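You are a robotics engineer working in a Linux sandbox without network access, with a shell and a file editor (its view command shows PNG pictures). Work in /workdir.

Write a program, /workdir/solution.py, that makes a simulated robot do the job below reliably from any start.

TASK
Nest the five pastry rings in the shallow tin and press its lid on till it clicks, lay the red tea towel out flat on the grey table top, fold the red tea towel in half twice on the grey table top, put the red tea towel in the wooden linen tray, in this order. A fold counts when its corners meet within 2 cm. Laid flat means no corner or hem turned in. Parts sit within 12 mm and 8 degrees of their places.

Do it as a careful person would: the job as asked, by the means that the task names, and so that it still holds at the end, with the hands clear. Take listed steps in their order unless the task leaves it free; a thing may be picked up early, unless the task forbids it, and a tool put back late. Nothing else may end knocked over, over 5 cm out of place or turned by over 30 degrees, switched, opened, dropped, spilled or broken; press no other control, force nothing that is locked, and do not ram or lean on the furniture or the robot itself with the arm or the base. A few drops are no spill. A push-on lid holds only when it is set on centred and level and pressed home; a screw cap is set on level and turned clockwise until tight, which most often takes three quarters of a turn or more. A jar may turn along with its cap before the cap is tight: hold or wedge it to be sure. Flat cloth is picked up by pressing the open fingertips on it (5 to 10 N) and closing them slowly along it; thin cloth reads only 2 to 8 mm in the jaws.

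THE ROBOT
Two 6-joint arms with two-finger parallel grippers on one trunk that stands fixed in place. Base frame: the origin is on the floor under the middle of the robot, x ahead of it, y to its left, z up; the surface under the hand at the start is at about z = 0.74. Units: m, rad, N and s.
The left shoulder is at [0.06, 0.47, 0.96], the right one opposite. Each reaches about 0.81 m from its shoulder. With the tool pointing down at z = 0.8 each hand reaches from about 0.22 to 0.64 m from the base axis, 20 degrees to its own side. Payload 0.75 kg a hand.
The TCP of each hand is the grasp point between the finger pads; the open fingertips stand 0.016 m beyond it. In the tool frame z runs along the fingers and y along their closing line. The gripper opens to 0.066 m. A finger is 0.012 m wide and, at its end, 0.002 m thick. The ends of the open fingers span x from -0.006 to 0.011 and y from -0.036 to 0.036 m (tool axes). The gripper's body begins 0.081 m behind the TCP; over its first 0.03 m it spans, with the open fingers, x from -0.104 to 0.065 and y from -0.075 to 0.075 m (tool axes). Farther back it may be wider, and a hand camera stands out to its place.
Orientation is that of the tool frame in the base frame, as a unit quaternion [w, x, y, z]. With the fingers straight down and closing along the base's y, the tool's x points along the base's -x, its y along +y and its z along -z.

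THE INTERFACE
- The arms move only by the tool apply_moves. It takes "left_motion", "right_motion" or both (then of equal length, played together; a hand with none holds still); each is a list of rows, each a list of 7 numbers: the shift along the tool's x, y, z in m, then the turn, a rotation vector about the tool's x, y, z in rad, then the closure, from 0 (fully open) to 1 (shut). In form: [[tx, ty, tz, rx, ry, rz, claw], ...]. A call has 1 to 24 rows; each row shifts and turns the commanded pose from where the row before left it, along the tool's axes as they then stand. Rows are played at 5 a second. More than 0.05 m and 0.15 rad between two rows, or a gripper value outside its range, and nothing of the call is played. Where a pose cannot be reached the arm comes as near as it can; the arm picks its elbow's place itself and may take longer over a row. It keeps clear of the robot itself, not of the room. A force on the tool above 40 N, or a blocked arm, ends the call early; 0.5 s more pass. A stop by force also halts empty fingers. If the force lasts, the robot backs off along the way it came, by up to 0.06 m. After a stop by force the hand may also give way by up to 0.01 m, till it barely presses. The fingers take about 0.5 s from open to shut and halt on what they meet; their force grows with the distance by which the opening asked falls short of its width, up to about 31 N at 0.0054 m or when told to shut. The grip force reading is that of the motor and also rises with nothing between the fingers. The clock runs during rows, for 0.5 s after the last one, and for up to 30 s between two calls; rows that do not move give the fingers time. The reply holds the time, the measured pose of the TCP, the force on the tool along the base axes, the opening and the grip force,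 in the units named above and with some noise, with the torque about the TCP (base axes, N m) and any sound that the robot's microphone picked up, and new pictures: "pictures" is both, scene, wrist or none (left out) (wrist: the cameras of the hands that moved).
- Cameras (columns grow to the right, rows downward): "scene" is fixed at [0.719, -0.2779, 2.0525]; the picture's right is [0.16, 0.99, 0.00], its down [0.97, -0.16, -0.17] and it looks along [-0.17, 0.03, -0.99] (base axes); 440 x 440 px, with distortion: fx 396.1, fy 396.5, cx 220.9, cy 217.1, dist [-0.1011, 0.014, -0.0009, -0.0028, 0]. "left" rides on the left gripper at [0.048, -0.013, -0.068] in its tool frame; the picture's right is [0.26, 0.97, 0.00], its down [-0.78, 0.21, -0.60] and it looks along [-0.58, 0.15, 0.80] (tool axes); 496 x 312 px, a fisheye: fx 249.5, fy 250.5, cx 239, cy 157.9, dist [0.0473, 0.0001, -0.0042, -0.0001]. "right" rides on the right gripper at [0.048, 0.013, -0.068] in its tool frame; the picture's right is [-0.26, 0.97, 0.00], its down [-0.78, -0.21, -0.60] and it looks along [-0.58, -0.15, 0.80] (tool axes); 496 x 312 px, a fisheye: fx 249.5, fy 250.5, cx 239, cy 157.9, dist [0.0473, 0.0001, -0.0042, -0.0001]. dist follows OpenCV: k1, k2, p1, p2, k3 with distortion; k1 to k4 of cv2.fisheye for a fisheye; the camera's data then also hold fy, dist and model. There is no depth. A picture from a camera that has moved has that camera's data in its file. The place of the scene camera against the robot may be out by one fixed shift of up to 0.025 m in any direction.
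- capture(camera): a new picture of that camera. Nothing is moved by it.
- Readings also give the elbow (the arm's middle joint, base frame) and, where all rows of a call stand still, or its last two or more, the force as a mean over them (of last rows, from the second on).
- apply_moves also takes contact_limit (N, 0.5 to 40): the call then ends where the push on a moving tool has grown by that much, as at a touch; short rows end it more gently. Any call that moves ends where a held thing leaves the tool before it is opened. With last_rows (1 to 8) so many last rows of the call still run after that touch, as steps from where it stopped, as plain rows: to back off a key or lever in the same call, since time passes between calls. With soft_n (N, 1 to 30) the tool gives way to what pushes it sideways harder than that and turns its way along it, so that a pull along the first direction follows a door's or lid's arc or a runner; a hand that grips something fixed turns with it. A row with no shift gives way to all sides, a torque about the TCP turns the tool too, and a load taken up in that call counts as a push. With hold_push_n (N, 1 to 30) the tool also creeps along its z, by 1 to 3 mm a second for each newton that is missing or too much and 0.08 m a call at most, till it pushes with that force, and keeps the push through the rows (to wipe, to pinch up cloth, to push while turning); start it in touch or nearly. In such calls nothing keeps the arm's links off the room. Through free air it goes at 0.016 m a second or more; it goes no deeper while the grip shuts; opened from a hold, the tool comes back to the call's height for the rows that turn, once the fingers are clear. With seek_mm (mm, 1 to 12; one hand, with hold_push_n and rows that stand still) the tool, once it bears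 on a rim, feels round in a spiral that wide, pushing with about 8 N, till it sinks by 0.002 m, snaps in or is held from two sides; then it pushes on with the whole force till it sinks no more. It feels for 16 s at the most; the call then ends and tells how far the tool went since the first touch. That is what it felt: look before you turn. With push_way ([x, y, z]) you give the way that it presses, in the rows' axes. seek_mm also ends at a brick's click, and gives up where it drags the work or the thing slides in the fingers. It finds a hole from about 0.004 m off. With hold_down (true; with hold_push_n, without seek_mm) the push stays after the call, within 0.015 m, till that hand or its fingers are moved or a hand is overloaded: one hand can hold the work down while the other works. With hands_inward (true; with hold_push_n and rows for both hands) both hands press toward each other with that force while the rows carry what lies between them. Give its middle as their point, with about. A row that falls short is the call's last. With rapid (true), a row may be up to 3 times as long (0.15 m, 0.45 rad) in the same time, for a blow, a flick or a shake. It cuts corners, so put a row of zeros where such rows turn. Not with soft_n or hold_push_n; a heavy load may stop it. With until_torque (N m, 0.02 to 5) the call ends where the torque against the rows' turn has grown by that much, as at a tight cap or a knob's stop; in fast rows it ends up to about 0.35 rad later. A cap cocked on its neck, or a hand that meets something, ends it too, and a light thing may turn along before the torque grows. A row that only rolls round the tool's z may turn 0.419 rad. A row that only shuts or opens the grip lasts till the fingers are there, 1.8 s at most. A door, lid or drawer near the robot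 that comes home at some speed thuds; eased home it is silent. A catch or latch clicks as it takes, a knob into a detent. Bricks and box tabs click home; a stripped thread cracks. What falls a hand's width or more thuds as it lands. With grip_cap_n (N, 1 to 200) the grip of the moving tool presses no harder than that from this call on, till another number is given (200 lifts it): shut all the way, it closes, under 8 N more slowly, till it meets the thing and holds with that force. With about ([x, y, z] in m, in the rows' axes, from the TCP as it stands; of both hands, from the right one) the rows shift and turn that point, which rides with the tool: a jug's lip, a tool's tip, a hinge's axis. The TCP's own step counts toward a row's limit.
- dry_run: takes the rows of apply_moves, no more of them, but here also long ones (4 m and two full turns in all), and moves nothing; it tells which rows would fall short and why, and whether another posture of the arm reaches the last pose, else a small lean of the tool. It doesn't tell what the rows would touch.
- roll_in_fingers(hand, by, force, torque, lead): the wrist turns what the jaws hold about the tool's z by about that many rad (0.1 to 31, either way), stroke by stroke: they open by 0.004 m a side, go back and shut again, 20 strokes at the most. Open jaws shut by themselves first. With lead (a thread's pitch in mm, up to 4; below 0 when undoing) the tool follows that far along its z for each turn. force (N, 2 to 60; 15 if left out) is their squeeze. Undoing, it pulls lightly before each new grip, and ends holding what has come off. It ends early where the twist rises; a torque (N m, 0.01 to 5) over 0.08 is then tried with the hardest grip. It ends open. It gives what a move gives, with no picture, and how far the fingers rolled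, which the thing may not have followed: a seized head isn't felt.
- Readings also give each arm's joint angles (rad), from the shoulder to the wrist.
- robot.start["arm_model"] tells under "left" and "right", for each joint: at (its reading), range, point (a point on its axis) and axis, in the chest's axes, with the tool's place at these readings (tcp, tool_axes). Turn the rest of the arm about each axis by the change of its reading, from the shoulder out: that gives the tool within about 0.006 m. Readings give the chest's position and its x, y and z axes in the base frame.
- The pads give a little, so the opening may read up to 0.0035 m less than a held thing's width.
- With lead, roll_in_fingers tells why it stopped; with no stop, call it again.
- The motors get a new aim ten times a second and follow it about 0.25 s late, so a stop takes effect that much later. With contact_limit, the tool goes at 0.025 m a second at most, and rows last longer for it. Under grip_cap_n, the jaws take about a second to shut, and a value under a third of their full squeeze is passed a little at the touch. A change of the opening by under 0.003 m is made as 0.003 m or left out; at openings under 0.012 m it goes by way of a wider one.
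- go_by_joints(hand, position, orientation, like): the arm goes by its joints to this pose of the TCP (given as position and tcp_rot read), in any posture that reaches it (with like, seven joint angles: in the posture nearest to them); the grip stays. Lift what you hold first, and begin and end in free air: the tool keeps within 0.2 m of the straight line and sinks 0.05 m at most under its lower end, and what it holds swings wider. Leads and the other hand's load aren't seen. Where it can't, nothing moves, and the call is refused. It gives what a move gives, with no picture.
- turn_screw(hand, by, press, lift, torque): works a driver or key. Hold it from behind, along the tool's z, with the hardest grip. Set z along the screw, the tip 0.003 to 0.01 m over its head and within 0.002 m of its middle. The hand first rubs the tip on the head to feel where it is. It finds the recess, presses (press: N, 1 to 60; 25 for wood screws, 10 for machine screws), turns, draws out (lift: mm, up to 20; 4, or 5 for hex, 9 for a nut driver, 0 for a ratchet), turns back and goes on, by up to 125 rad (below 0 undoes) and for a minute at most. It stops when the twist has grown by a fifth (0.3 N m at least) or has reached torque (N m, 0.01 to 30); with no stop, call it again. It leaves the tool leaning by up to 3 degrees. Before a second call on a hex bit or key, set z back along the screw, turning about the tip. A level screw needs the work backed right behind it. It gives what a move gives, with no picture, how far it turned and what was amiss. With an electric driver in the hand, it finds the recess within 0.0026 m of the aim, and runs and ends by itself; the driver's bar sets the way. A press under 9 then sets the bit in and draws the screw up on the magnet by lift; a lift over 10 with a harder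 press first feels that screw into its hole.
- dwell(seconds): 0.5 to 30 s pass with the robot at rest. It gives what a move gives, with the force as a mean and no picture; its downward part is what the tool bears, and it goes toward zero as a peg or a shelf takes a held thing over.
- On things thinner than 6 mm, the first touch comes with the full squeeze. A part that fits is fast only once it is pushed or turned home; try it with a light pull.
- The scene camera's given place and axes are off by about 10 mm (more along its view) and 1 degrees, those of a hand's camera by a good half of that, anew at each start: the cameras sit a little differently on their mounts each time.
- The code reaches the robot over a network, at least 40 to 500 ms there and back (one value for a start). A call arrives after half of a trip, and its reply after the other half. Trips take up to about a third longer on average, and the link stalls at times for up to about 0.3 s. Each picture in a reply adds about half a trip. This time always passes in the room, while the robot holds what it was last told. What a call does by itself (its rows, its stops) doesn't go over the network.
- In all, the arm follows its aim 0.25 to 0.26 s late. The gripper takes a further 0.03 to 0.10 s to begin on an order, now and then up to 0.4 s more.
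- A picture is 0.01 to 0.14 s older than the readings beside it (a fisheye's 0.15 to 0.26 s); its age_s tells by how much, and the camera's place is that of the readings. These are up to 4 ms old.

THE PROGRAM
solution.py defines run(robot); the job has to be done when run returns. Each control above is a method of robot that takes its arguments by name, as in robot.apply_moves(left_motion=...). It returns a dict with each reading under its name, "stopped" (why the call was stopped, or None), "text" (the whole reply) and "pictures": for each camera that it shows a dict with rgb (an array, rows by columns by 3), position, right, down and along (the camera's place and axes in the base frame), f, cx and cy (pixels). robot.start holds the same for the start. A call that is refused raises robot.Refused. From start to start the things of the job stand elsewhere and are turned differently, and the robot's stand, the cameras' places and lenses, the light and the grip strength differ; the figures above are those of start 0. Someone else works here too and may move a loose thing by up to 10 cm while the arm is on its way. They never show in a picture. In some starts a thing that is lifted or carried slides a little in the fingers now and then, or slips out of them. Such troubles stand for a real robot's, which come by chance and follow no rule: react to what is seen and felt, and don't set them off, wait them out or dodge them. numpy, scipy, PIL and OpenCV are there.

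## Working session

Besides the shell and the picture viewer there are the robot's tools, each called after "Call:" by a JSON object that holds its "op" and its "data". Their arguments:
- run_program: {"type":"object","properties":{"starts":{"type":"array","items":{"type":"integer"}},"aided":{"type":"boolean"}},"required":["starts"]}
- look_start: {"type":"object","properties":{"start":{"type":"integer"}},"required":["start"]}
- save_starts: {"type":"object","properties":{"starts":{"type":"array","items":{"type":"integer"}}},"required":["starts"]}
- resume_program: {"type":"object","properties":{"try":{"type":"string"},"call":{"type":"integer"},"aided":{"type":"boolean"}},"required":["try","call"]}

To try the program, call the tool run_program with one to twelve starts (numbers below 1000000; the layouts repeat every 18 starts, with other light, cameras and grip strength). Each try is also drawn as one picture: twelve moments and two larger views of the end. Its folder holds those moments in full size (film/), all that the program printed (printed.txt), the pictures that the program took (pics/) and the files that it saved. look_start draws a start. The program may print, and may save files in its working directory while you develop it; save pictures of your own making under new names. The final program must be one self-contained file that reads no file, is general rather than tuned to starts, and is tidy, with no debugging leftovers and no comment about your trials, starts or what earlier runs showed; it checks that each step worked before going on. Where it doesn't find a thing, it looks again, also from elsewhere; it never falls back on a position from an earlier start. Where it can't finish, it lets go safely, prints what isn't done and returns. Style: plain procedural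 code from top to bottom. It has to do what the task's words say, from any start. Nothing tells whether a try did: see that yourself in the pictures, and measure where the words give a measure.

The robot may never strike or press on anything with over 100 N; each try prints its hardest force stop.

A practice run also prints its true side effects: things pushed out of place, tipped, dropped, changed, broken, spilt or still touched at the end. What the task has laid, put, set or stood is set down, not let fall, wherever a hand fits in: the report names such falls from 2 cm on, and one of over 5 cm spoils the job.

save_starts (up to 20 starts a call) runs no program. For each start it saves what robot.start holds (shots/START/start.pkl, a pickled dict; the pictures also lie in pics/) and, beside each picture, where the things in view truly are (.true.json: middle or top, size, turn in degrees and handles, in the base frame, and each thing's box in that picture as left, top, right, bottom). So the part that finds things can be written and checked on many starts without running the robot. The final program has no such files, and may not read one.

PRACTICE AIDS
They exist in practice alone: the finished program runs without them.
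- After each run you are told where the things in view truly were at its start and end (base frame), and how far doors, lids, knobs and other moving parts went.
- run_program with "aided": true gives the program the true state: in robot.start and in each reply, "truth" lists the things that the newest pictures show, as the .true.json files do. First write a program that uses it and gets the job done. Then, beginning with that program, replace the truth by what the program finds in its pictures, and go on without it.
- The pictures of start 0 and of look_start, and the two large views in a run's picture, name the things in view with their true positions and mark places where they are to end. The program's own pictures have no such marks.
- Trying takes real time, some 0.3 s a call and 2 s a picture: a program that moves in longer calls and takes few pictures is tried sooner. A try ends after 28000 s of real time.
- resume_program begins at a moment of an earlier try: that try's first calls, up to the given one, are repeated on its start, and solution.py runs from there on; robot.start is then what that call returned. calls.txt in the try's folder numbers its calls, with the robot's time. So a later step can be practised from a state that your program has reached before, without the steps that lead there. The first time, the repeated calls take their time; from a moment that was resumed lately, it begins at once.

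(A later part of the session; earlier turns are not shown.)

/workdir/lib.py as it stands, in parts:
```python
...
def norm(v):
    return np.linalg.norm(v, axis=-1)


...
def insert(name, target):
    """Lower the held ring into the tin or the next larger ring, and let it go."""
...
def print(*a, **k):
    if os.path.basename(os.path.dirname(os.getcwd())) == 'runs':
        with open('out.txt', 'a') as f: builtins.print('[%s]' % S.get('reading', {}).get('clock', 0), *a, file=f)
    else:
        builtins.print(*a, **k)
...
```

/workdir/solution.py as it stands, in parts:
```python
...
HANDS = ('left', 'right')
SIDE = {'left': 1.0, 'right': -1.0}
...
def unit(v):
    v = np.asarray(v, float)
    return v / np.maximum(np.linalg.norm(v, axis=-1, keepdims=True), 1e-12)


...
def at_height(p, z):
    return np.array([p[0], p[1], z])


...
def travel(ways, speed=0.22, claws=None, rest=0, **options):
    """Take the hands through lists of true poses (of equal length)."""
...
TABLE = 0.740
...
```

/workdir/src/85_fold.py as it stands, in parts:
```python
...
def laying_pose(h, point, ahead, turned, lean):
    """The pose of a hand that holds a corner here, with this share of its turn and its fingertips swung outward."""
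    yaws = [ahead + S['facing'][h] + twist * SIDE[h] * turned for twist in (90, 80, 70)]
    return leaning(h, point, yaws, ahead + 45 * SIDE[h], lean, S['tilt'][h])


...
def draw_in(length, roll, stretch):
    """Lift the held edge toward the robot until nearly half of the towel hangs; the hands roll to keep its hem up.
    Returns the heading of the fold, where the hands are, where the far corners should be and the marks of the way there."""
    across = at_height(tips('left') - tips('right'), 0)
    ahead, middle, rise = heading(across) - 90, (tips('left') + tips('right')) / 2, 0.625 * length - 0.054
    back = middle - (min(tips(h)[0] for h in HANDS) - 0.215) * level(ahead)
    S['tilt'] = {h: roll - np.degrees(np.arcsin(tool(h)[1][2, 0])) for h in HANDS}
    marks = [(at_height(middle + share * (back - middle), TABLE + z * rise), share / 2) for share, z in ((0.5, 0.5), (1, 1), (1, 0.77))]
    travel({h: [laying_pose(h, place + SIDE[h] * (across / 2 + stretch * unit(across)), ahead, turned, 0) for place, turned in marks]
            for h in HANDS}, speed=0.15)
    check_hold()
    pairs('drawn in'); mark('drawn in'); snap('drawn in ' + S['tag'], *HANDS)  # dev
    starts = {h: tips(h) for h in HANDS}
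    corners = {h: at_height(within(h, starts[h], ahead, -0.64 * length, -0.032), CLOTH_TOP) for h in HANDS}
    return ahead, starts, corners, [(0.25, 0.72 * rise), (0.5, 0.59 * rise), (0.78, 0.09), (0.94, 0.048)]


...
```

```bash
cd /workdir && sed -n 1924p solution.py | awk '{print length}'; sed -n 1924p solution.py; python3 - <<'E'
p='/workdir/src/85_fold.py'; s=open(p).read()
s=s.replace("""    travel({h: [laying_pose(h, place + SIDE[h] * (across / 2 + stretch * unit(across)), ahead, turned, 0) for place, turned in marks]
            for h in HANDS}, speed=0.15)""","""    half = across / 2 + stretch * unit(across)
    travel({h: [laying_pose(h, place + SIDE[h] * half, ahead, turned, 0) for place, turned in marks] for h in HANDS}, speed=0.15)""")
s=s.replace('''    """Lift the held edge toward the robot until nearly half of the towel hangs; the hands roll to keep its hem up.
''','''    """Lift the held edge toward the robot until nearly half of the towel hangs; the hands roll and part to keep it taut.
''')
open(p,'w').write(s)
E
./build.sh && python3 lint.py; sed -n 1,30p solution.py; cp solution.py final_v2.py; cp -r src src_ctx25b
```

```text
136
    marks = [(at_height(middle + share * (back - middle), TABLE + z * rise), share / 2) for share, z in ((0.5, 0.5), (1, 1), (1, 0.77))]
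unused settle_both {'R'}
unused bear_down {'R'}
unused scrape {'p'}
unused top set()
long [1924]
"""Nest the pastry rings in the tin, press its lid on, then spread, fold and put away the tea towel."""
import cv2
import numpy as np
from scipy import ndimage, sparse
from scipy.linalg import block_diag
from scipy.optimize import minimize
from scipy.sparse.csgraph import connected_components
from scipy.spatial import cKDTree
from scipy.spatial.transform import Rotation

HANDS = ('left', 'right')
SIDE = {'left': 1.0, 'right': -1.0}
UP = np.array([0.0, 0.0, 1.0])
JAW = 0.066                 # widest opening
TIP = 0.016                 # fingertips beyond the TCP
FINGER = [(0.016, -0.002, 0.009, 0.002), (-0.010, -0.008, 0.012, 0.011), (-0.035, -0.014, 0.016, 0.025),
          (-0.055, -0.020, 0.020, 0.050), (-0.068, -0.030, 0.005, 0.050)]   # sections: z, least x, most x, thickness
GRIPPER = np.array([[x, side * y, -0.081] for x, y in ((0.072, 0.04), (0.02, 0.078), (-0.045, 0.05)) for side in (-1, 1)])
TRUNK = np.array([0.162, 0.91])     # front and top of the platform that the arms stand on
UPPER_ARM = np.array([0.05955, 0.0, 0.3])
FOREARM = 0.3
WRIST = 0.1998
JOINT_LOW = np.array([-2.9, -1.7, 0.25, -2.9, 0.25, -2.9])
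JOINT_HIGH = np.array([2.9, 1.195, 3.0, 2.9, 2.15, 2.9])
MID_POSTURE = np.array([0.7, 0.4, 1.4, 0.0, 1.4, 0.7])

S = {}                      # what is known about the robot and the table right now


class Trouble(Exception):
```

```bash
cd /workdir && python3 - <<'E'
p='/workdir/src/85_fold.py'; s=open(p).read()
s=s.replace("""    marks = [(at_height(middle + share * (back - middle), TABLE + z * rise), share / 2) for share, z in ((0.5, 0.5), (1, 1), (1, 0.77))]""","""    marks = [(at_height(middle + share * (back - middle), TABLE + z * rise), share / 2)
             for share, z in ((0.5, 0.5), (1, 1), (1, 0.77))]""")
open(p,'w').write(s)
E
./build.sh && python3 lint.py; cp solution.py final_v2.py; cp src/85_fold.py src_ctx25b/
```

```text
unused settle_both {'R'}
unused bear_down {'R'}
unused scrape {'p'}
unused top set()
long []
```

Call:
{"op": "run_program", "data": {"starts": [85,86,87,88,89,90,91,92,93,94,95,96]}}

```text
start 85: the program ran to its end; ended at 758 s after 364 calls; force stops 0; side effects: none; picture: runs/136_start85/film.png
truly, at the start (base frame, m): shallow tin middle [0.378, 0.142, 0.759], turned -90.0 degrees; purple pastry ring middle [0.451, 0.268, 0.767], turned 160.0 degrees; blue pastry ring middle [0.286, 0.187, 0.767], turned -111.0 degrees; green pastry ring middle [0.247, 0.089, 0.762], turned 102.0 degrees; yellow pastry ring middle [0.368, 0.223, 0.767], turned 149.0 degrees; red pastry ring middle [0.498, 0.116, 0.767], turned -30.0 degrees; deep tin lid middle [0.548, 0.223, 0.771], turned 54.0 degrees; red tea towel middle [0.437, -0.121, 0.757], its own corners [[0.315, -0.047, 0.77], [0.35, -0.241, 0.741], [0.578, -0.209, 0.755], [0.561, -0.054, 0.741]], 25% lying open; grey table top top [0.598,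 -0.123, 0.74], turned -90.0 degrees; linen tray top [0.452, -0.434, 0.746], turned -78.0 degrees; pastry board middle [0.378, 0.187, 0.746], turned -90.0 degrees; wooden coaster middle [0.588, 0.167, 0.744], turned -90.0 degrees; wooden linen tray middle [0.452, -0.434, 0.757], turned -78.0 degrees
truly, at the end (base frame, m): shallow tin middle [0.379, 0.139, 0.759], turned -90.0 degrees; deep tin lid middle [0.379, 0.139, 0.784], turned 35.0 degrees; red tea towel middle [0.461, -0.43, 0.751], its own corners [[0.564, -0.331, 0.749], [0.558, -0.324, 0.751], [0.571, -0.341, 0.75], [0.563, -0.328, 0.747]], 26% lying open; grey table top top [0.598, -0.123, 0.74], turned -90.0 degrees; linen tray top [0.458, -0.431, 0.746], turned -84.0 degrees; pastry board middle [0.378, 0.187, 0.746], turned -90.0 degrees; wooden linen tray middle [0.458, -0.431, 0.757], turned -84.0 degrees; wooden coaster middle [0.588, 0.167, 0.744], turned -90.0 degrees; blue washing tub middle [0.63, 0.388, 0.772], turned -91.0 degrees

start 86: the program ran to its end; ended at 839 s after 400 calls; force stops 0; side effects: none; picture: runs/136_start86/film.png
truly, at the start (base frame, m): shallow tin middle [0.374, 0.133, 0.759], turned -91.0 degrees; purple pastry ring middle [0.454, 0.172, 0.767], turned 32.0 degrees; blue pastry ring middle [0.269, 0.157, 0.767], turned 13.0 degrees; green pastry ring middle [0.257, 0.238, 0.767], turned -57.0 degrees; yellow pastry ring middle [0.352, 0.262, 0.767], turned -173.0 degrees; red pastry ring middle [0.49, 0.081, 0.764], turned 83.0 degrees; deep tin lid middle [0.638, 0.173, 0.774], turned -11.0 degrees; red tea towel middle [0.437, -0.121, 0.758], its own corners [[0.315, -0.048, 0.77], [0.348, -0.216, 0.777], [0.578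, -0.21, 0.755], [0.561, -0.054, 0.741]], 24% lying open; grey table top top [0.598, -0.123, 0.74], turned -90.0 degrees; linen tray top [0.414, -0.355, 0.746], turned -97.0 degrees; pastry board middle [0.374, 0.178, 0.746], turned -91.0 degrees; wooden linen tray middle [0.414, -0.355, 0.757], turned -97.0 degrees; wooden coaster middle [0.594, 0.201, 0.744], turned -122.0 degrees
truly, at the end (base frame, m): shallow tin middle [0.374, 0.132, 0.759], turned -92.0 degrees; deep tin lid middle [0.374, 0.132, 0.784], turned -162.0 degrees; red tea towel middle [0.411, -0.358, 0.75], its own corners [[0.537, -0.275, 0.751], [0.53, -0.271, 0.756], [0.526, -0.288, 0.76], [0.532, -0.286, 0.747]], 26% lying open; grey table top top [0.598, -0.123, 0.74], turned -90.0 degrees; linen tray top [0.411, -0.354, 0.746], turned -92.0 degrees; pastry board middle [0.375, 0.178, 0.746], turned -91.0 degrees; wooden linen tray middle [0.411, -0.354, 0.757], turned -92.0 degrees; wooden coaster middle [0.594, 0.201, 0.744], turned -122.0 degrees; blue washing tub middle [0.625, 0.388, 0.772], turned -91.0 degrees

start 87: the program ran to its end; ended at 711 s after 253 calls; force stops 0; side effects: none; picture: runs/136_start87/film.png
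truly, at the start (base frame, m): shallow tin middle [0.456, 0.101, 0.759], turned 179.0 degrees; purple pastry ring middle [0.363, 0.207, 0.767], turned -46.0 degrees; blue pastry ring middle [0.27, 0.276, 0.767], turned -2.0 degrees; green pastry ring middle [0.26, 0.215, 0.767], turned 21.0 degrees; yellow pastry ring middle [0.406, 0.296, 0.763], turned -48.0 degrees; red pastry ring middle [0.496, 0.221, 0.767], turned -50.0 degrees; deep tin lid middle [0.637, 0.16, 0.772], turned -2.0 degrees; red tea towel middle [0.437, -0.121, 0.757], its own corners [[0.315, -0.047, 0.77], [0.35, -0.241, 0.741], [0.578, -0.209, 0.755], [0.561, -0.054, 0.741]], 25% lying open; grey table top top [0.598, -0.123, 0.74], turned -90.0 degrees; linen tray top [0.446, -0.436, 0.746], turned -113.0 degrees; wooden linen tray middle [0.446, -0.436, 0.757], turned -113.0 degrees
truly, at the end (base frame, m): shallow tin middle [0.462, 0.115, 0.759], turned 177.0 degrees; purple pastry ring middle [0.462, 0.115, 0.771], turned -46.0 degrees; blue pastry ring middle [0.46, 0.116, 0.771], turned -1.0 degrees; green pastry ring middle [0.461, 0.117, 0.771], turned 38.0 degrees; yellow pastry ring middle [0.462, 0.116, 0.771], turned -65.0 degrees; red pastry ring middle [0.462, 0.117, 0.771], turned -51.0 degrees; deep tin lid middle [0.397, -0.002, 0.767], turned -93.0 degrees; red tea towel middle [0.437, -0.121, 0.756], its own corners [[0.301, -0.046, 0.751], [0.35, -0.241, 0.741], [0.579, -0.211, 0.754], [0.566, -0.051, 0.742]], 27% lying open; grey table top top [0.598, -0.123, 0.74], turned -90.0 degrees; linen tray top [0.446, -0.436, 0.746], turned -113.0 degrees; pastry board middle [0.378, 0.187, 0.746], turned -90.0 degrees; wooden linen tray middle [0.446, -0.436, 0.757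], turned -113.0 degrees; blue washing tub middle [0.633, 0.384, 0.772], turned -91.0 degrees
Stopped because the lid would not snap on. Not done: press the lid on, lay the towel flat, fold it twice, put it in the tray.

start 88: the program ran to its end; ended at 932 s after 388 calls; force stops 0; side effects: none; picture: runs/136_start88/film.png
truly, at the start (base frame, m): shallow tin middle [0.333, 0.114, 0.759], turned -31.0 degrees; purple pastry ring middle [0.502, 0.229, 0.767], turned 110.0 degrees; blue pastry ring middle [0.247, 0.171, 0.767], turned 131.0 degrees; green pastry ring middle [0.288, 0.285, 0.762], turned -79.0 degrees; yellow pastry ring middle [0.371, 0.253, 0.767], turned -59.0 degrees; red pastry ring middle [0.43, 0.143, 0.767], turned 97.0 degrees; deep tin lid middle [0.596, 0.162, 0.774], turned 77.0 degrees; red tea towel middle [0.437, -0.121, 0.757], its own corners [[0.315, -0.047, 0.77], [0.35, -0.241, 0.741], [0.578, -0.209, 0.755], [0.561, -0.054, 0.741]], 25% lying open; grey table top top [0.598, -0.123, 0.74], turned -90.0 degrees; linen tray top [0.458, -0.398, 0.746], turned -73.0 degrees; wooden linen tray middle [0.458, -0.398, 0.757], turned -73.0 degrees; pastry board middle [0.368, 0.168, 0.746], turned -95.0 degrees
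truly, at the end (base frame, m): shallow tin middle [0.335, 0.111, 0.759], turned -32.0 degrees; deep tin lid middle [0.335, 0.111, 0.784], turned 53.0 degrees; red tea towel middle [0.478, -0.411, 0.751], its own corners [[0.581, -0.309, 0.752], [0.591, -0.308, 0.755], [0.579, -0.324, 0.755], [0.58, -0.307, 0.747]], 26% lying open; grey table top top [0.598, -0.123, 0.74], turned -90.0 degrees; linen tray top [0.475, -0.401, 0.746], turned -87.0 degrees; pastry board middle [0.369, 0.169, 0.746], turned -95.0 degrees; wooden linen tray middle [0.475, -0.401, 0.757], turned -87.0 degrees; wooden coaster middle [0.635, 0.17, 0.744], turned -125.0 degrees; blue washing tub middle [0.636, 0.382, 0.772], turned -94.0 degrees

start 89: the program ran to its end; ended at 765 s after 358 calls; force stops 0; side effects: none; picture: runs/136_start89/film.png
truly, at the start (base frame, m): shallow tin middle [0.351, 0.115, 0.759], turned -113.0 degrees; purple pastry ring middle [0.408, 0.264, 0.767], turned 93.0 degrees; blue pastry ring middle [0.311, 0.223, 0.767], turned -107.0 degrees; green pastry ring middle [0.323, 0.294, 0.763], turned 176.0 degrees; yellow pastry ring middle [0.264, 0.131, 0.767], turned 3.0 degrees; red pastry ring middle [0.47, 0.163, 0.767], turned -60.0 degrees; deep tin lid middle [0.577, 0.113, 0.772], turned -107.0 degrees; red tea towel middle [0.437, -0.121, 0.757], its own corners [[0.315, -0.047, 0.77], [0.35, -0.241, 0.741], [0.578, -0.209, 0.755], [0.561, -0.054, 0.741]], 25% lying open; grey table top top [0.598, -0.123, 0.74], turned -90.0 degrees; linen tray top [0.403, -0.376, 0.746], turned -85.0 degrees; pastry board middle [0.378, 0.187, 0.746], turned -90.0 degrees; wooden linen tray middle [0.403, -0.376, 0.757], turned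 -85.0 degrees
truly, at the end (base frame, m): shallow tin middle [0.354, 0.108, 0.759], turned -113.0 degrees; deep tin lid middle [0.354, 0.108, 0.784], turned -122.0 degrees; red tea towel middle [0.402, -0.39, 0.751], its own corners [[0.519, -0.314, 0.749], [0.523, -0.311, 0.756], [0.535, -0.328, 0.747], [0.525, -0.313, 0.747]], 26% lying open; grey table top top [0.598, -0.123, 0.74], turned -90.0 degrees; linen tray top [0.409, -0.371, 0.746], turned -90.0 degrees; pastry board middle [0.378, 0.187, 0.746], turned -90.0 degrees; wooden linen tray middle [0.409, -0.371, 0.757], turned -90.0 degrees; wooden coaster middle [0.608, 0.168, 0.744], turned -95.0 degrees; blue washing tub middle [0.647, 0.385, 0.772], turned -90.0 degrees

start 90: the program ran to its end; ended at 817 s after 364 calls; force stops 0; side effects: none; picture: runs/136_start90/film.png
truly, at the start (base frame, m): shallow tin middle [0.339, 0.064, 0.759], turned 12.0 degrees; purple pastry ring middle [0.43, 0.159, 0.767], turned 83.0 degrees; blue pastry ring middle [0.223, 0.054, 0.767], turned -85.0 degrees; green pastry ring middle [0.226, 0.109, 0.767], turned 100.0 degrees; yellow pastry ring middle [0.298, 0.187, 0.767], turned 65.0 degrees; red pastry ring middle [0.439, 0.094, 0.767], turned 114.0 degrees; deep tin lid middle [0.594, 0.084, 0.772], turned 84.0 degrees; red tea towel middle [0.387, -0.171, 0.757], its own corners [[0.265, -0.097, 0.77], [0.3, -0.291, 0.741], [0.528, -0.259, 0.755], [0.511, -0.104, 0.741]], 25% lying open; grey table top top [0.548, -0.173, 0.74], turned -90.0 degrees; linen tray top [0.399, -0.49, 0.746], turned -100.0 degrees; pastry board middle [0.311, 0.111, 0.746], turned -85.0 degrees; wooden coaster middle [0.548, 0.128,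 0.744], turned -83.0 degrees; wooden linen tray middle [0.399, -0.49, 0.757], turned -100.0 degrees; blue washing tub middle [0.536, 0.331, 0.772], turned -89.0 degrees
truly, at the end (base frame, m): shallow tin middle [0.341, 0.062, 0.759], turned 12.0 degrees; deep tin lid middle [0.341, 0.062, 0.784], turned 34.0 degrees; red tea towel middle [0.396, -0.484, 0.752], its own corners [[0.525, -0.414, 0.753], [0.516, -0.403, 0.751], [0.514, -0.419, 0.755], [0.522, -0.408, 0.747]], 25% lying open; grey table top top [0.548, -0.173, 0.74], turned -90.0 degrees; linen tray top [0.398, -0.485, 0.746], turned -93.0 degrees; wooden linen tray middle [0.398, -0.485, 0.757], turned -93.0 degrees; pastry board middle [0.311, 0.111, 0.746], turned -85.0 degrees; blue washing tub middle [0.536, 0.331, 0.772], turned -89.0 degrees; wooden coaster middle [0.548, 0.128, 0.744], turned -83.0 degrees

start 91: the program ran to its end; ended at 797 s after 352 calls; force stops 0; side effects: none; picture: runs/136_start91/film.png
truly, at the start (base frame, m): shallow tin middle [0.378, 0.142, 0.759], turned -90.0 degrees; purple pastry ring middle [0.481, 0.174, 0.767], turned -34.0 degrees; blue pastry ring middle [0.491, 0.275, 0.767], turned 20.0 degrees; green pastry ring middle [0.259, 0.188, 0.767], turned 95.0 degrees; yellow pastry ring middle [0.355, 0.245, 0.767], turned -156.0 degrees; red pastry ring middle [0.512, 0.09, 0.762], turned 91.0 degrees; deep tin lid middle [0.641, 0.168, 0.773], turned 68.0 degrees; red tea towel middle [0.437, -0.121, 0.757], its own corners [[0.315, -0.047, 0.77], [0.35, -0.241, 0.741], [0.578, -0.209, 0.755], [0.561, -0.054, 0.741]], 25% lying open; grey table top top [0.598, -0.123, 0.74], turned -90.0 degrees; linen tray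 top [0.438, -0.451, 0.746], turned -74.0 degrees; pastry board middle [0.378, 0.187, 0.746], turned -90.0 degrees; wooden linen tray middle [0.438, -0.451, 0.757], turned -74.0 degrees
truly, at the end (base frame, m): shallow tin middle [0.383, 0.141, 0.759], turned -91.0 degrees; deep tin lid middle [0.383, 0.141, 0.784], turned 21.0 degrees; red tea towel middle [0.44, -0.466, 0.752], its own corners [[0.544, -0.364, 0.749], [0.547, -0.365, 0.755], [0.55, -0.37, 0.755], [0.542, -0.367, 0.747]], 25% lying open; grey table top top [0.598, -0.123, 0.74], turned -90.0 degrees; linen tray top [0.441, -0.448, 0.746], turned -81.0 degrees; pastry board middle [0.378, 0.187, 0.746], turned -90.0 degrees; wooden linen tray middle [0.441, -0.448, 0.757], turned -81.0 degrees; wooden coaster middle [0.584, 0.176, 0.744], turned -88.0 degrees; blue washing tub middle [0.618, 0.392, 0.772], turned -90.0 degrees

start 92: the program ran to its end; ended at 865 s after 354 calls; force stops 0; side effects: none; picture: runs/136_start92/film.png
truly, at the start (base frame, m): shallow tin middle [0.259, 0.143, 0.759], turned 101.0 degrees; purple pastry ring middle [0.431, 0.162, 0.767], turned -24.0 degrees; blue pastry ring middle [0.413, 0.212, 0.767], turned 146.0 degrees; green pastry ring middle [0.266, 0.226, 0.767], turned 68.0 degrees; yellow pastry ring middle [0.345, 0.186, 0.767], turned -91.0 degrees; red pastry ring middle [0.366, 0.052, 0.767], turned 147.0 degrees; deep tin lid middle [0.546, 0.066, 0.773], turned -76.0 degrees; red tea towel middle [0.387, -0.171, 0.757], its own corners [[0.265, -0.097, 0.77], [0.3, -0.291, 0.741], [0.528, -0.259, 0.755], [0.511, -0.104, 0.741]], 25% lying open; grey table top top [0.548, -0.173, 0.74], turned -90.0 degrees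; linen tray top [0.385, -0.451, 0.746], turned -92.0 degrees; pastry board middle [0.339, 0.131, 0.746], turned -91.0 degrees; wooden coaster middle [0.554, 0.122, 0.744], turned -100.0 degrees; wooden linen tray middle [0.385, -0.451, 0.757], turned -92.0 degrees
truly, at the end (base frame, m): shallow tin middle [0.262, 0.139, 0.759], turned 101.0 degrees; deep tin lid middle [0.262, 0.139, 0.784], turned -115.0 degrees; red tea towel middle [0.375, -0.467, 0.753], its own corners [[0.486, -0.394, 0.749], [0.502, -0.39, 0.749], [0.497, -0.39, 0.751], [0.497, -0.399, 0.747]], 25% lying open; grey table top top [0.548, -0.173, 0.74], turned -90.0 degrees; linen tray top [0.384, -0.446, 0.746], turned -91.0 degrees; wooden linen tray middle [0.384, -0.446, 0.757], turned -91.0 degrees; pastry board middle [0.34, 0.131, 0.746], turned -90.0 degrees; blue washing tub middle [0.568, 0.342, 0.772], turned -90.0 degrees; wooden coaster middle [0.553, 0.122, 0.744], turned -100.0 degrees

start 93: the program ran to its end; ended at 852 s after 355 calls; force stops 0; side effects: none; picture: runs/136_start93/film.png
truly, at the start (base frame, m): shallow tin middle [0.328, 0.092, 0.759], turned -90.0 degrees; purple pastry ring middle [0.382, 0.162, 0.767], turned -27.0 degrees; blue pastry ring middle [0.212, 0.119, 0.767], turned -48.0 degrees; green pastry ring middle [0.258, 0.227, 0.767], turned -80.0 degrees; yellow pastry ring middle [0.219, 0.047, 0.767], turned -6.0 degrees; red pastry ring middle [0.341, 0.226, 0.767], turned 83.0 degrees; deep tin lid middle [0.55, 0.166, 0.773], turned -95.0 degrees; red tea towel middle [0.387, -0.171, 0.757], its own corners [[0.265, -0.097, 0.77], [0.3, -0.291, 0.741], [0.526, -0.248, 0.761], [0.511, -0.104, 0.741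]], 24% lying open; grey table top top [0.548, -0.173, 0.74], turned -90.0 degrees; linen tray top [0.4, -0.418, 0.746], turned -78.0 degrees; wooden linen tray middle [0.4, -0.418, 0.757], turned -78.0 degrees; pastry board middle [0.328, 0.137, 0.746], turned -90.0 degrees; wooden coaster middle [0.588, 0.133, 0.744], turned -73.0 degrees; icing leaflet middle [0.837, -0.403, 0.873], turned -90.0 degrees; blue washing tub middle [0.568, 0.342, 0.772], turned -90.0 degrees
truly, at the end (base frame, m): shallow tin middle [0.329, 0.09, 0.759], turned -90.0 degrees; deep tin lid middle [0.329, 0.09, 0.784], turned -117.0 degrees; red tea towel middle [0.408, -0.416, 0.752], its own corners [[0.522, -0.325, 0.751], [0.526, -0.322, 0.754], [0.509, -0.332, 0.756], [0.524, -0.329, 0.747]], 25% lying open; grey table top top [0.548, -0.173, 0.74], turned -90.0 degrees; linen tray top [0.408, -0.417, 0.746], turned -87.0 degrees; wooden linen tray middle [0.408, -0.417, 0.757], turned -87.0 degrees; pastry board middle [0.328, 0.137, 0.746], turned -90.0 degrees; blue washing tub middle [0.568, 0.342, 0.772], turned -90.0 degrees; wooden coaster middle [0.588, 0.133, 0.744], turned -73.0 degrees

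start 94: the program ran to its end; ended at 839 s after 375 calls; force stops 0; side effects: none; picture: runs/136_start94/film.png
truly, at the start (base frame, m): shallow tin middle [0.366, 0.131, 0.759], turned -87.0 degrees; purple pastry ring middle [0.309, 0.199, 0.767], turned -61.0 degrees; blue pastry ring middle [0.534, 0.192, 0.756], turned -86.0 degrees; green pastry ring middle [0.241, 0.251, 0.767], turned 44.0 degrees; yellow pastry ring middle [0.401, 0.253, 0.767], turned -49.0 degrees; red pastry ring middle [0.449, 0.093, 0.767], turned -174.0 degrees; deep tin lid middle [0.62, 0.172, 0.775], turned 9.0 degrees; red tea towel middle [0.437, -0.121, 0.757], its own corners [[0.315, -0.047, 0.77], [0.35, -0.241, 0.741], [0.578, -0.209, 0.755], [0.561, -0.054, 0.741]], 25% lying open; grey table top top [0.598, -0.123, 0.74], turned -90.0 degrees; linen tray top [0.462, -0.46, 0.746], turned -82.0 degrees; pastry board middle [0.364, 0.176, 0.746], turned -87.0 degrees; wooden linen tray middle [0.462, -0.46, 0.757], turned -82.0 degrees
truly, at the end (base frame, m): shallow tin middle [0.368, 0.128, 0.759], turned -87.0 degrees; deep tin lid middle [0.368, 0.128, 0.784], turned -7.0 degrees; red tea towel middle [0.471, -0.465, 0.753], its own corners [[0.566, -0.372, 0.75], [0.582, -0.357, 0.747], [0.569, -0.37, 0.756], [0.564, -0.373, 0.747]], 25% lying open; grey table top top [0.598, -0.123, 0.74], turned -90.0 degrees; linen tray top [0.466, -0.453, 0.746], turned -86.0 degrees; pastry board middle [0.364, 0.176, 0.746], turned -87.0 degrees; wooden linen tray middle [0.466, -0.453, 0.757], turned -86.0 degrees; wooden coaster middle [0.611, 0.156, 0.744], turned -58.0 degrees; blue washing tub middle [0.644, 0.381, 0.772], turned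 -88.0 degrees

start 95: the program ran to its end; ended at 854 s after 365 calls; force stops 0; side effects: none; picture: runs/136_start95/film.png
truly, at the start (base frame, m): shallow tin middle [0.338, 0.166, 0.759], turned -108.0 degrees; purple pastry ring middle [0.456, 0.371, 0.752], turned 179.0 degrees; blue pastry ring middle [0.243, 0.141, 0.761], turned 46.0 degrees; green pastry ring middle [0.257, 0.271, 0.767], turned -37.0 degrees; yellow pastry ring middle [0.371, 0.332, 0.767], turned -79.0 degrees; red pastry ring middle [0.486, 0.227, 0.767], turned -75.0 degrees; deep tin lid middle [0.625, 0.229, 0.771], turned 159.0 degrees; red tea towel middle [0.437, -0.071, 0.757], its own corners [[0.315, 0.003, 0.77], [0.35, -0.191, 0.741], [0.578, -0.159, 0.755], [0.561, -0.004, 0.741]], 25% lying open; grey table top top [0.598, -0.073, 0.74], turned -90.0 degrees; linen tray top [0.438, -0.357, 0.746], turned -74.0 degrees; pastry board middle [0.376, 0.244, 0.746], turned -92.0 degrees; wooden coaster middle [0.585, 0.176, 0.744], turned -92.0 degrees; wooden linen tray middle [0.438, -0.357, 0.757], turned -74.0 degrees; blue washing tub middle [0.618, 0.442, 0.772], turned -90.0 degrees
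truly, at the end (base frame, m): shallow tin middle [0.341, 0.162, 0.759], turned -108.0 degrees; deep tin lid middle [0.341, 0.162, 0.784], turned 137.0 degrees; red tea towel middle [0.443, -0.371, 0.751], its own corners [[0.555, -0.28, 0.751], [0.553, -0.277, 0.752], [0.555, -0.285, 0.753], [0.56, -0.277, 0.747]], 26% lying open; grey table top top [0.598, -0.073, 0.74], turned -90.0 degrees; linen tray top [0.445, -0.359, 0.746], turned -83.0 degrees; pastry board middle [0.376, 0.244, 0.746], turned -92.0 degrees; wooden linen tray middle [0.445, -0.359, 0.757], turned -83.0 degrees; wooden coaster middle [0.584, 0.176, 0.744], turned -92.0 degrees; blue washing tub middle [0.618, 0.442, 0.772], turned -90.0 degrees

start 96: the program ran to its end; ended at 780 s after 366 calls; force stops 0; side effects: none; picture: runs/136_start96/film.png
truly, at the start (base frame, m): shallow tin middle [0.354, 0.111, 0.759], turned -103.0 degrees; purple pastry ring middle [0.514, 0.174, 0.752], turned -89.0 degrees; blue pastry ring middle [0.43, 0.274, 0.767], turned -86.0 degrees; green pastry ring middle [0.248, 0.197, 0.767], turned 59.0 degrees; yellow pastry ring middle [0.365, 0.294, 0.762], turned -95.0 degrees; red pastry ring middle [0.472, 0.095, 0.767], turned -122.0 degrees; deep tin lid middle [0.616, 0.169, 0.775], turned 26.0 degrees; red tea towel middle [0.437, -0.121, 0.757], its own corners [[0.315, -0.047, 0.77], [0.35, -0.241, 0.741], [0.578, -0.209, 0.755], [0.561, -0.054, 0.741]], 25% lying open; grey table top top [0.598, -0.123, 0.74], turned -90.0 degrees; linen tray top [0.451, -0.472, 0.746], turned -106.0 degrees; pastry board middle [0.361, 0.183, 0.746], turned -88.0 degrees; wooden coaster middle [0.593, 0.146, 0.744], turned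 -71.0 degrees; wooden linen tray middle [0.451, -0.472, 0.757], turned -106.0 degrees
truly, at the end (base frame, m): shallow tin middle [0.355, 0.108, 0.759], turned -103.0 degrees; deep tin lid middle [0.355, 0.108, 0.784], turned 4.0 degrees; red tea towel middle [0.439, -0.469, 0.752], its own corners [[0.559, -0.389, 0.749], [0.552, -0.38, 0.758], [0.558, -0.395, 0.755], [0.547, -0.384, 0.747]], 26% lying open; grey table top top [0.598, -0.123, 0.74], turned -90.0 degrees; linen tray top [0.453, -0.472, 0.746], turned -99.0 degrees; pastry board middle [0.361, 0.183, 0.746], turned -88.0 degrees; wooden linen tray middle [0.453, -0.472, 0.757], turned -99.0 degrees; wooden coaster middle [0.592, 0.146, 0.744], turned -71.0 degrees; blue washing tub middle [0.618, 0.392, 0.772], turned -90.0 degrees
```

```bash
cd /workdir && cat > sp.py <<'E'
import numpy as np, itertools
def show(T):
    for n,c in T.items():
        c=np.array(c)*1000; P=list(itertools.combinations(range(4),2))
        xy=[np.linalg.norm((c[i]-c[j])[:2]) for i,j in P]; d=[np.linalg.norm(c[i]-c[j]) for i,j in P]
        k=int(np.argmax(d)); print(n,'xy %.1f 3d %.1f'%(max(xy),max(d)),'ABCD'[P[k][0]]+'ABCD'[P[k][1]],'from mean %.1f'%np.linalg.norm(c-c.mean(0),axis=1).max(),'A,B,C-D (y,x):',[(int(round(v[1])),int(round(v[0]))) for v in c[:3]-c[3]])
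E
python3 - <<'E'
import sys; sys.path.insert(0,'/workdir')
from sp import show
show({85:[[0.564, -0.331, 0.749], [0.558, -0.324, 0.751], [0.571, -0.341, 0.75], [0.563, -0.328, 0.747]],
86:[[0.537, -0.275, 0.751], [0.53, -0.271, 0.756], [0.526, -0.288, 0.76], [0.532, -0.286, 0.747]],
88:[[0.581, -0.309, 0.752], [0.591, -0.308, 0.755], [0.579, -0.324, 0.755], [0.58, -0.307, 0.747]],
89:[[0.519, -0.314, 0.749], [0.523, -0.311, 0.756], [0.535, -0.328, 0.747], [0.525, -0.313, 0.747]],
90:[[0.525, -0.414, 0.753], [0.516, -0.403, 0.751], [0.514, -0.419, 0.755], [0.522, -0.408, 0.747]],
91:[[0.544, -0.364, 0.749], [0.547, -0.365, 0.755], [0.55, -0.37, 0.755], [0.542, -0.367, 0.747]],
92:[[0.486, -0.394, 0.749], [0.502, -0.39, 0.749], [0.497, -0.39, 0.751], [0.497, -0.399, 0.747]],
93:[[0.522, -0.325, 0.751], [0.526, -0.322, 0.754], [0.509, -0.332, 0.756], [0.524, -0.329, 0.747]],
94:[[0.566, -0.372, 0.75], [0.582, -0.357, 0.747], [0.569, -0.37, 0.756], [0.564, -0.373, 0.747]],
95:[[0.555, -0.28, 0.751], [0.553, -0.277, 0.752], [0.555, -0.285, 0.753], [0.56, -0.277, 0.747]],
96:[[0.559, -0.389, 0.749], [0.552, -0.38, 0.758], [0.558, -0.395, 0.755], [0.547, -0.384, 0.747]]})
E
ls runs/136_start87; ls runs/136_start87/pics | wc -l; ls runs/136_start87/pics | grep png | tail -70 | tr '\n' ' '; tail -75 runs/136_start87/calls.txt | cut -c1-150
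```

```text
85 xy 21.4 3d 21.4 BC from mean 12.2 A,B,C-D (y,x): [(-3, 1), (4, -5), (-13, 8)]
86 xy 17.5 3d 19.3 AC from mean 11.6 A,B,C-D (y,x): [(11, 5), (15, -2), (-2, -6)]
88 xy 20.0 3d 20.0 BC from mean 12.9 A,B,C-D (y,x): [(-2, 1), (-1, 11), (-17, -1)]
89 xy 21.3 3d 22.7 BC from mean 15.2 A,B,C-D (y,x): [(-1, -6), (2, -2), (-15, 10)]
90 xy 16.1 3d 16.6 BC from mean 10.2 A,B,C-D (y,x): [(-6, 3), (5, -6), (-11, -8)]
91 xy 8.5 3d 11.7 CD from mean 6.5 A,B,C-D (y,x): [(3, 2), (2, 5), (-3, 8)]
92 xy 16.5 3d 16.5 AB from mean 9.5 A,B,C-D (y,x): [(5, -11), (9, 5), (9, 0)]
93 xy 19.7 3d 19.8 BC from mean 12.9 A,B,C-D (y,x): [(4, -2), (7, 2), (-3, -15)]
94 xy 24.1 3d 24.1 BD from mean 16.4 A,B,C-D (y,x): [(1, 2), (16, 18), (3, 5)]
95 xy 9.4 3d 11.2 CD from mean 6.3 A,B,C-D (y,x): [(-3, -5), (0, -7), (-8, -5)]
96 xy 16.2 3d 17.5 CD from mean 9.4 A,B,C-D (y,x): [(-5, 12), (4, 5), (-11, 11)]
calls.txt
film
film.png
pics
printed.txt
solution.py
274
146_left.png 147_left.png 155_left.png 156_left.png 158_left.png 159_left.png 160_left.png 170_left.png 173_left.png 174_left.png 176_left.png 177_left.png 178_left.png 179_left.png 180_left.png 181_left.png 183_left.png 184_left.png 185_left.png 186_left.png 187_left.png 188_left.png 190_left.png 191_left.png 192_left.png 194_left.png 196_left.png 197_left.png 199_left.png 200_left.png 201_left.png 202_left.png 203_left.png 204_left.png 205_left.png 207_left.png 208_left.png 209_left.png 210_left.png 211_left.png 212_left.png 214_left.png 215_left.png 216_left.png 217_left.png 218_left.png 219_left.png 220_left.png 221_left.png 223_left.png 232_left.png 233_left.png 234_left.png 236_left.png 246_left.png 247_left.png 248_left.png 250_left.png 260_left.png 261_left.png 262_left.png 264_left.png 273_left.png 274_left.png 275_left.png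 276_left.png 286_left.png 287_left.png 288_left.png 289_left.png 179 517.6 s apply_moves
180 521.6 s apply_moves
181 526.5 s apply_moves
182 529.7 s apply_moves
183 532.7 s apply_moves
184 534.5 s apply_moves
185 536.2 s apply_moves
186 538.4 s apply_moves
187 539.9 s apply_moves
188 541.5 s apply_moves
189 543.8 s apply_moves
190 545.5 s apply_moves
191 549.3 s apply_moves
192 553.1 s apply_moves
193 557.2 s apply_moves
194 561.2 s apply_moves
195 564.4 s apply_moves
196 566.0 s apply_moves
197 567.6 s apply_moves
198 569.9 s apply_moves
199 571.6 s apply_moves
200 573.2 s apply_moves
201 574.8 s apply_moves
202 577.2 s apply_moves
203 578.9 s apply_moves
204 582.7 s apply_moves
205 586.5 s apply_moves
206 590.5 s apply_moves
207 594.3 s apply_moves
208 597.9 s apply_moves
209 599.5 s apply_moves
210 601.2 s apply_moves
211 603.4 s apply_moves
212 604.7 s apply_moves
213 606.1 s apply_moves
214 607.6 s apply_moves
215 610.1 s apply_moves
216 611.9 s apply_moves
217 615.2 s apply_moves
218 619.0 s apply_moves
219 623.1 s apply_moves
220 627.1 s apply_moves
221 630.9 s apply_moves
222 632.5 s apply_moves
223 633.9 s apply_moves
224 635.8 s apply_moves
225 637.2 s apply_moves
226 638.7 s apply_moves
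227 641.2 s apply_moves
228 643.1 s apply_moves
229 646.4 s apply_moves
230 650.0 s apply_moves
231 654.3 s apply_moves
232 658.3 s apply_moves
233 662.0 s apply_moves
234 663.7 s apply_moves
235 665.1 s apply_moves
236 667.1 s apply_moves
237 668.9 s apply_moves
238 670.4 s apply_moves
239 673.0 s apply_moves
240 674.8 s apply_moves
241 678.7 s apply_moves
242 682.2 s apply_moves
243 686.3 s apply_moves
244 690.1 s apply_moves
245 693.5 s apply_moves
246 695.2 s apply_moves
247 697.0 s apply_moves
248 699.1 s apply_moves
249 700.6 s apply_moves
250 703.2 s apply_moves
251 704.9 s apply_moves
252 708.5 s apply_moves
253 710.2 s apply_moves
```

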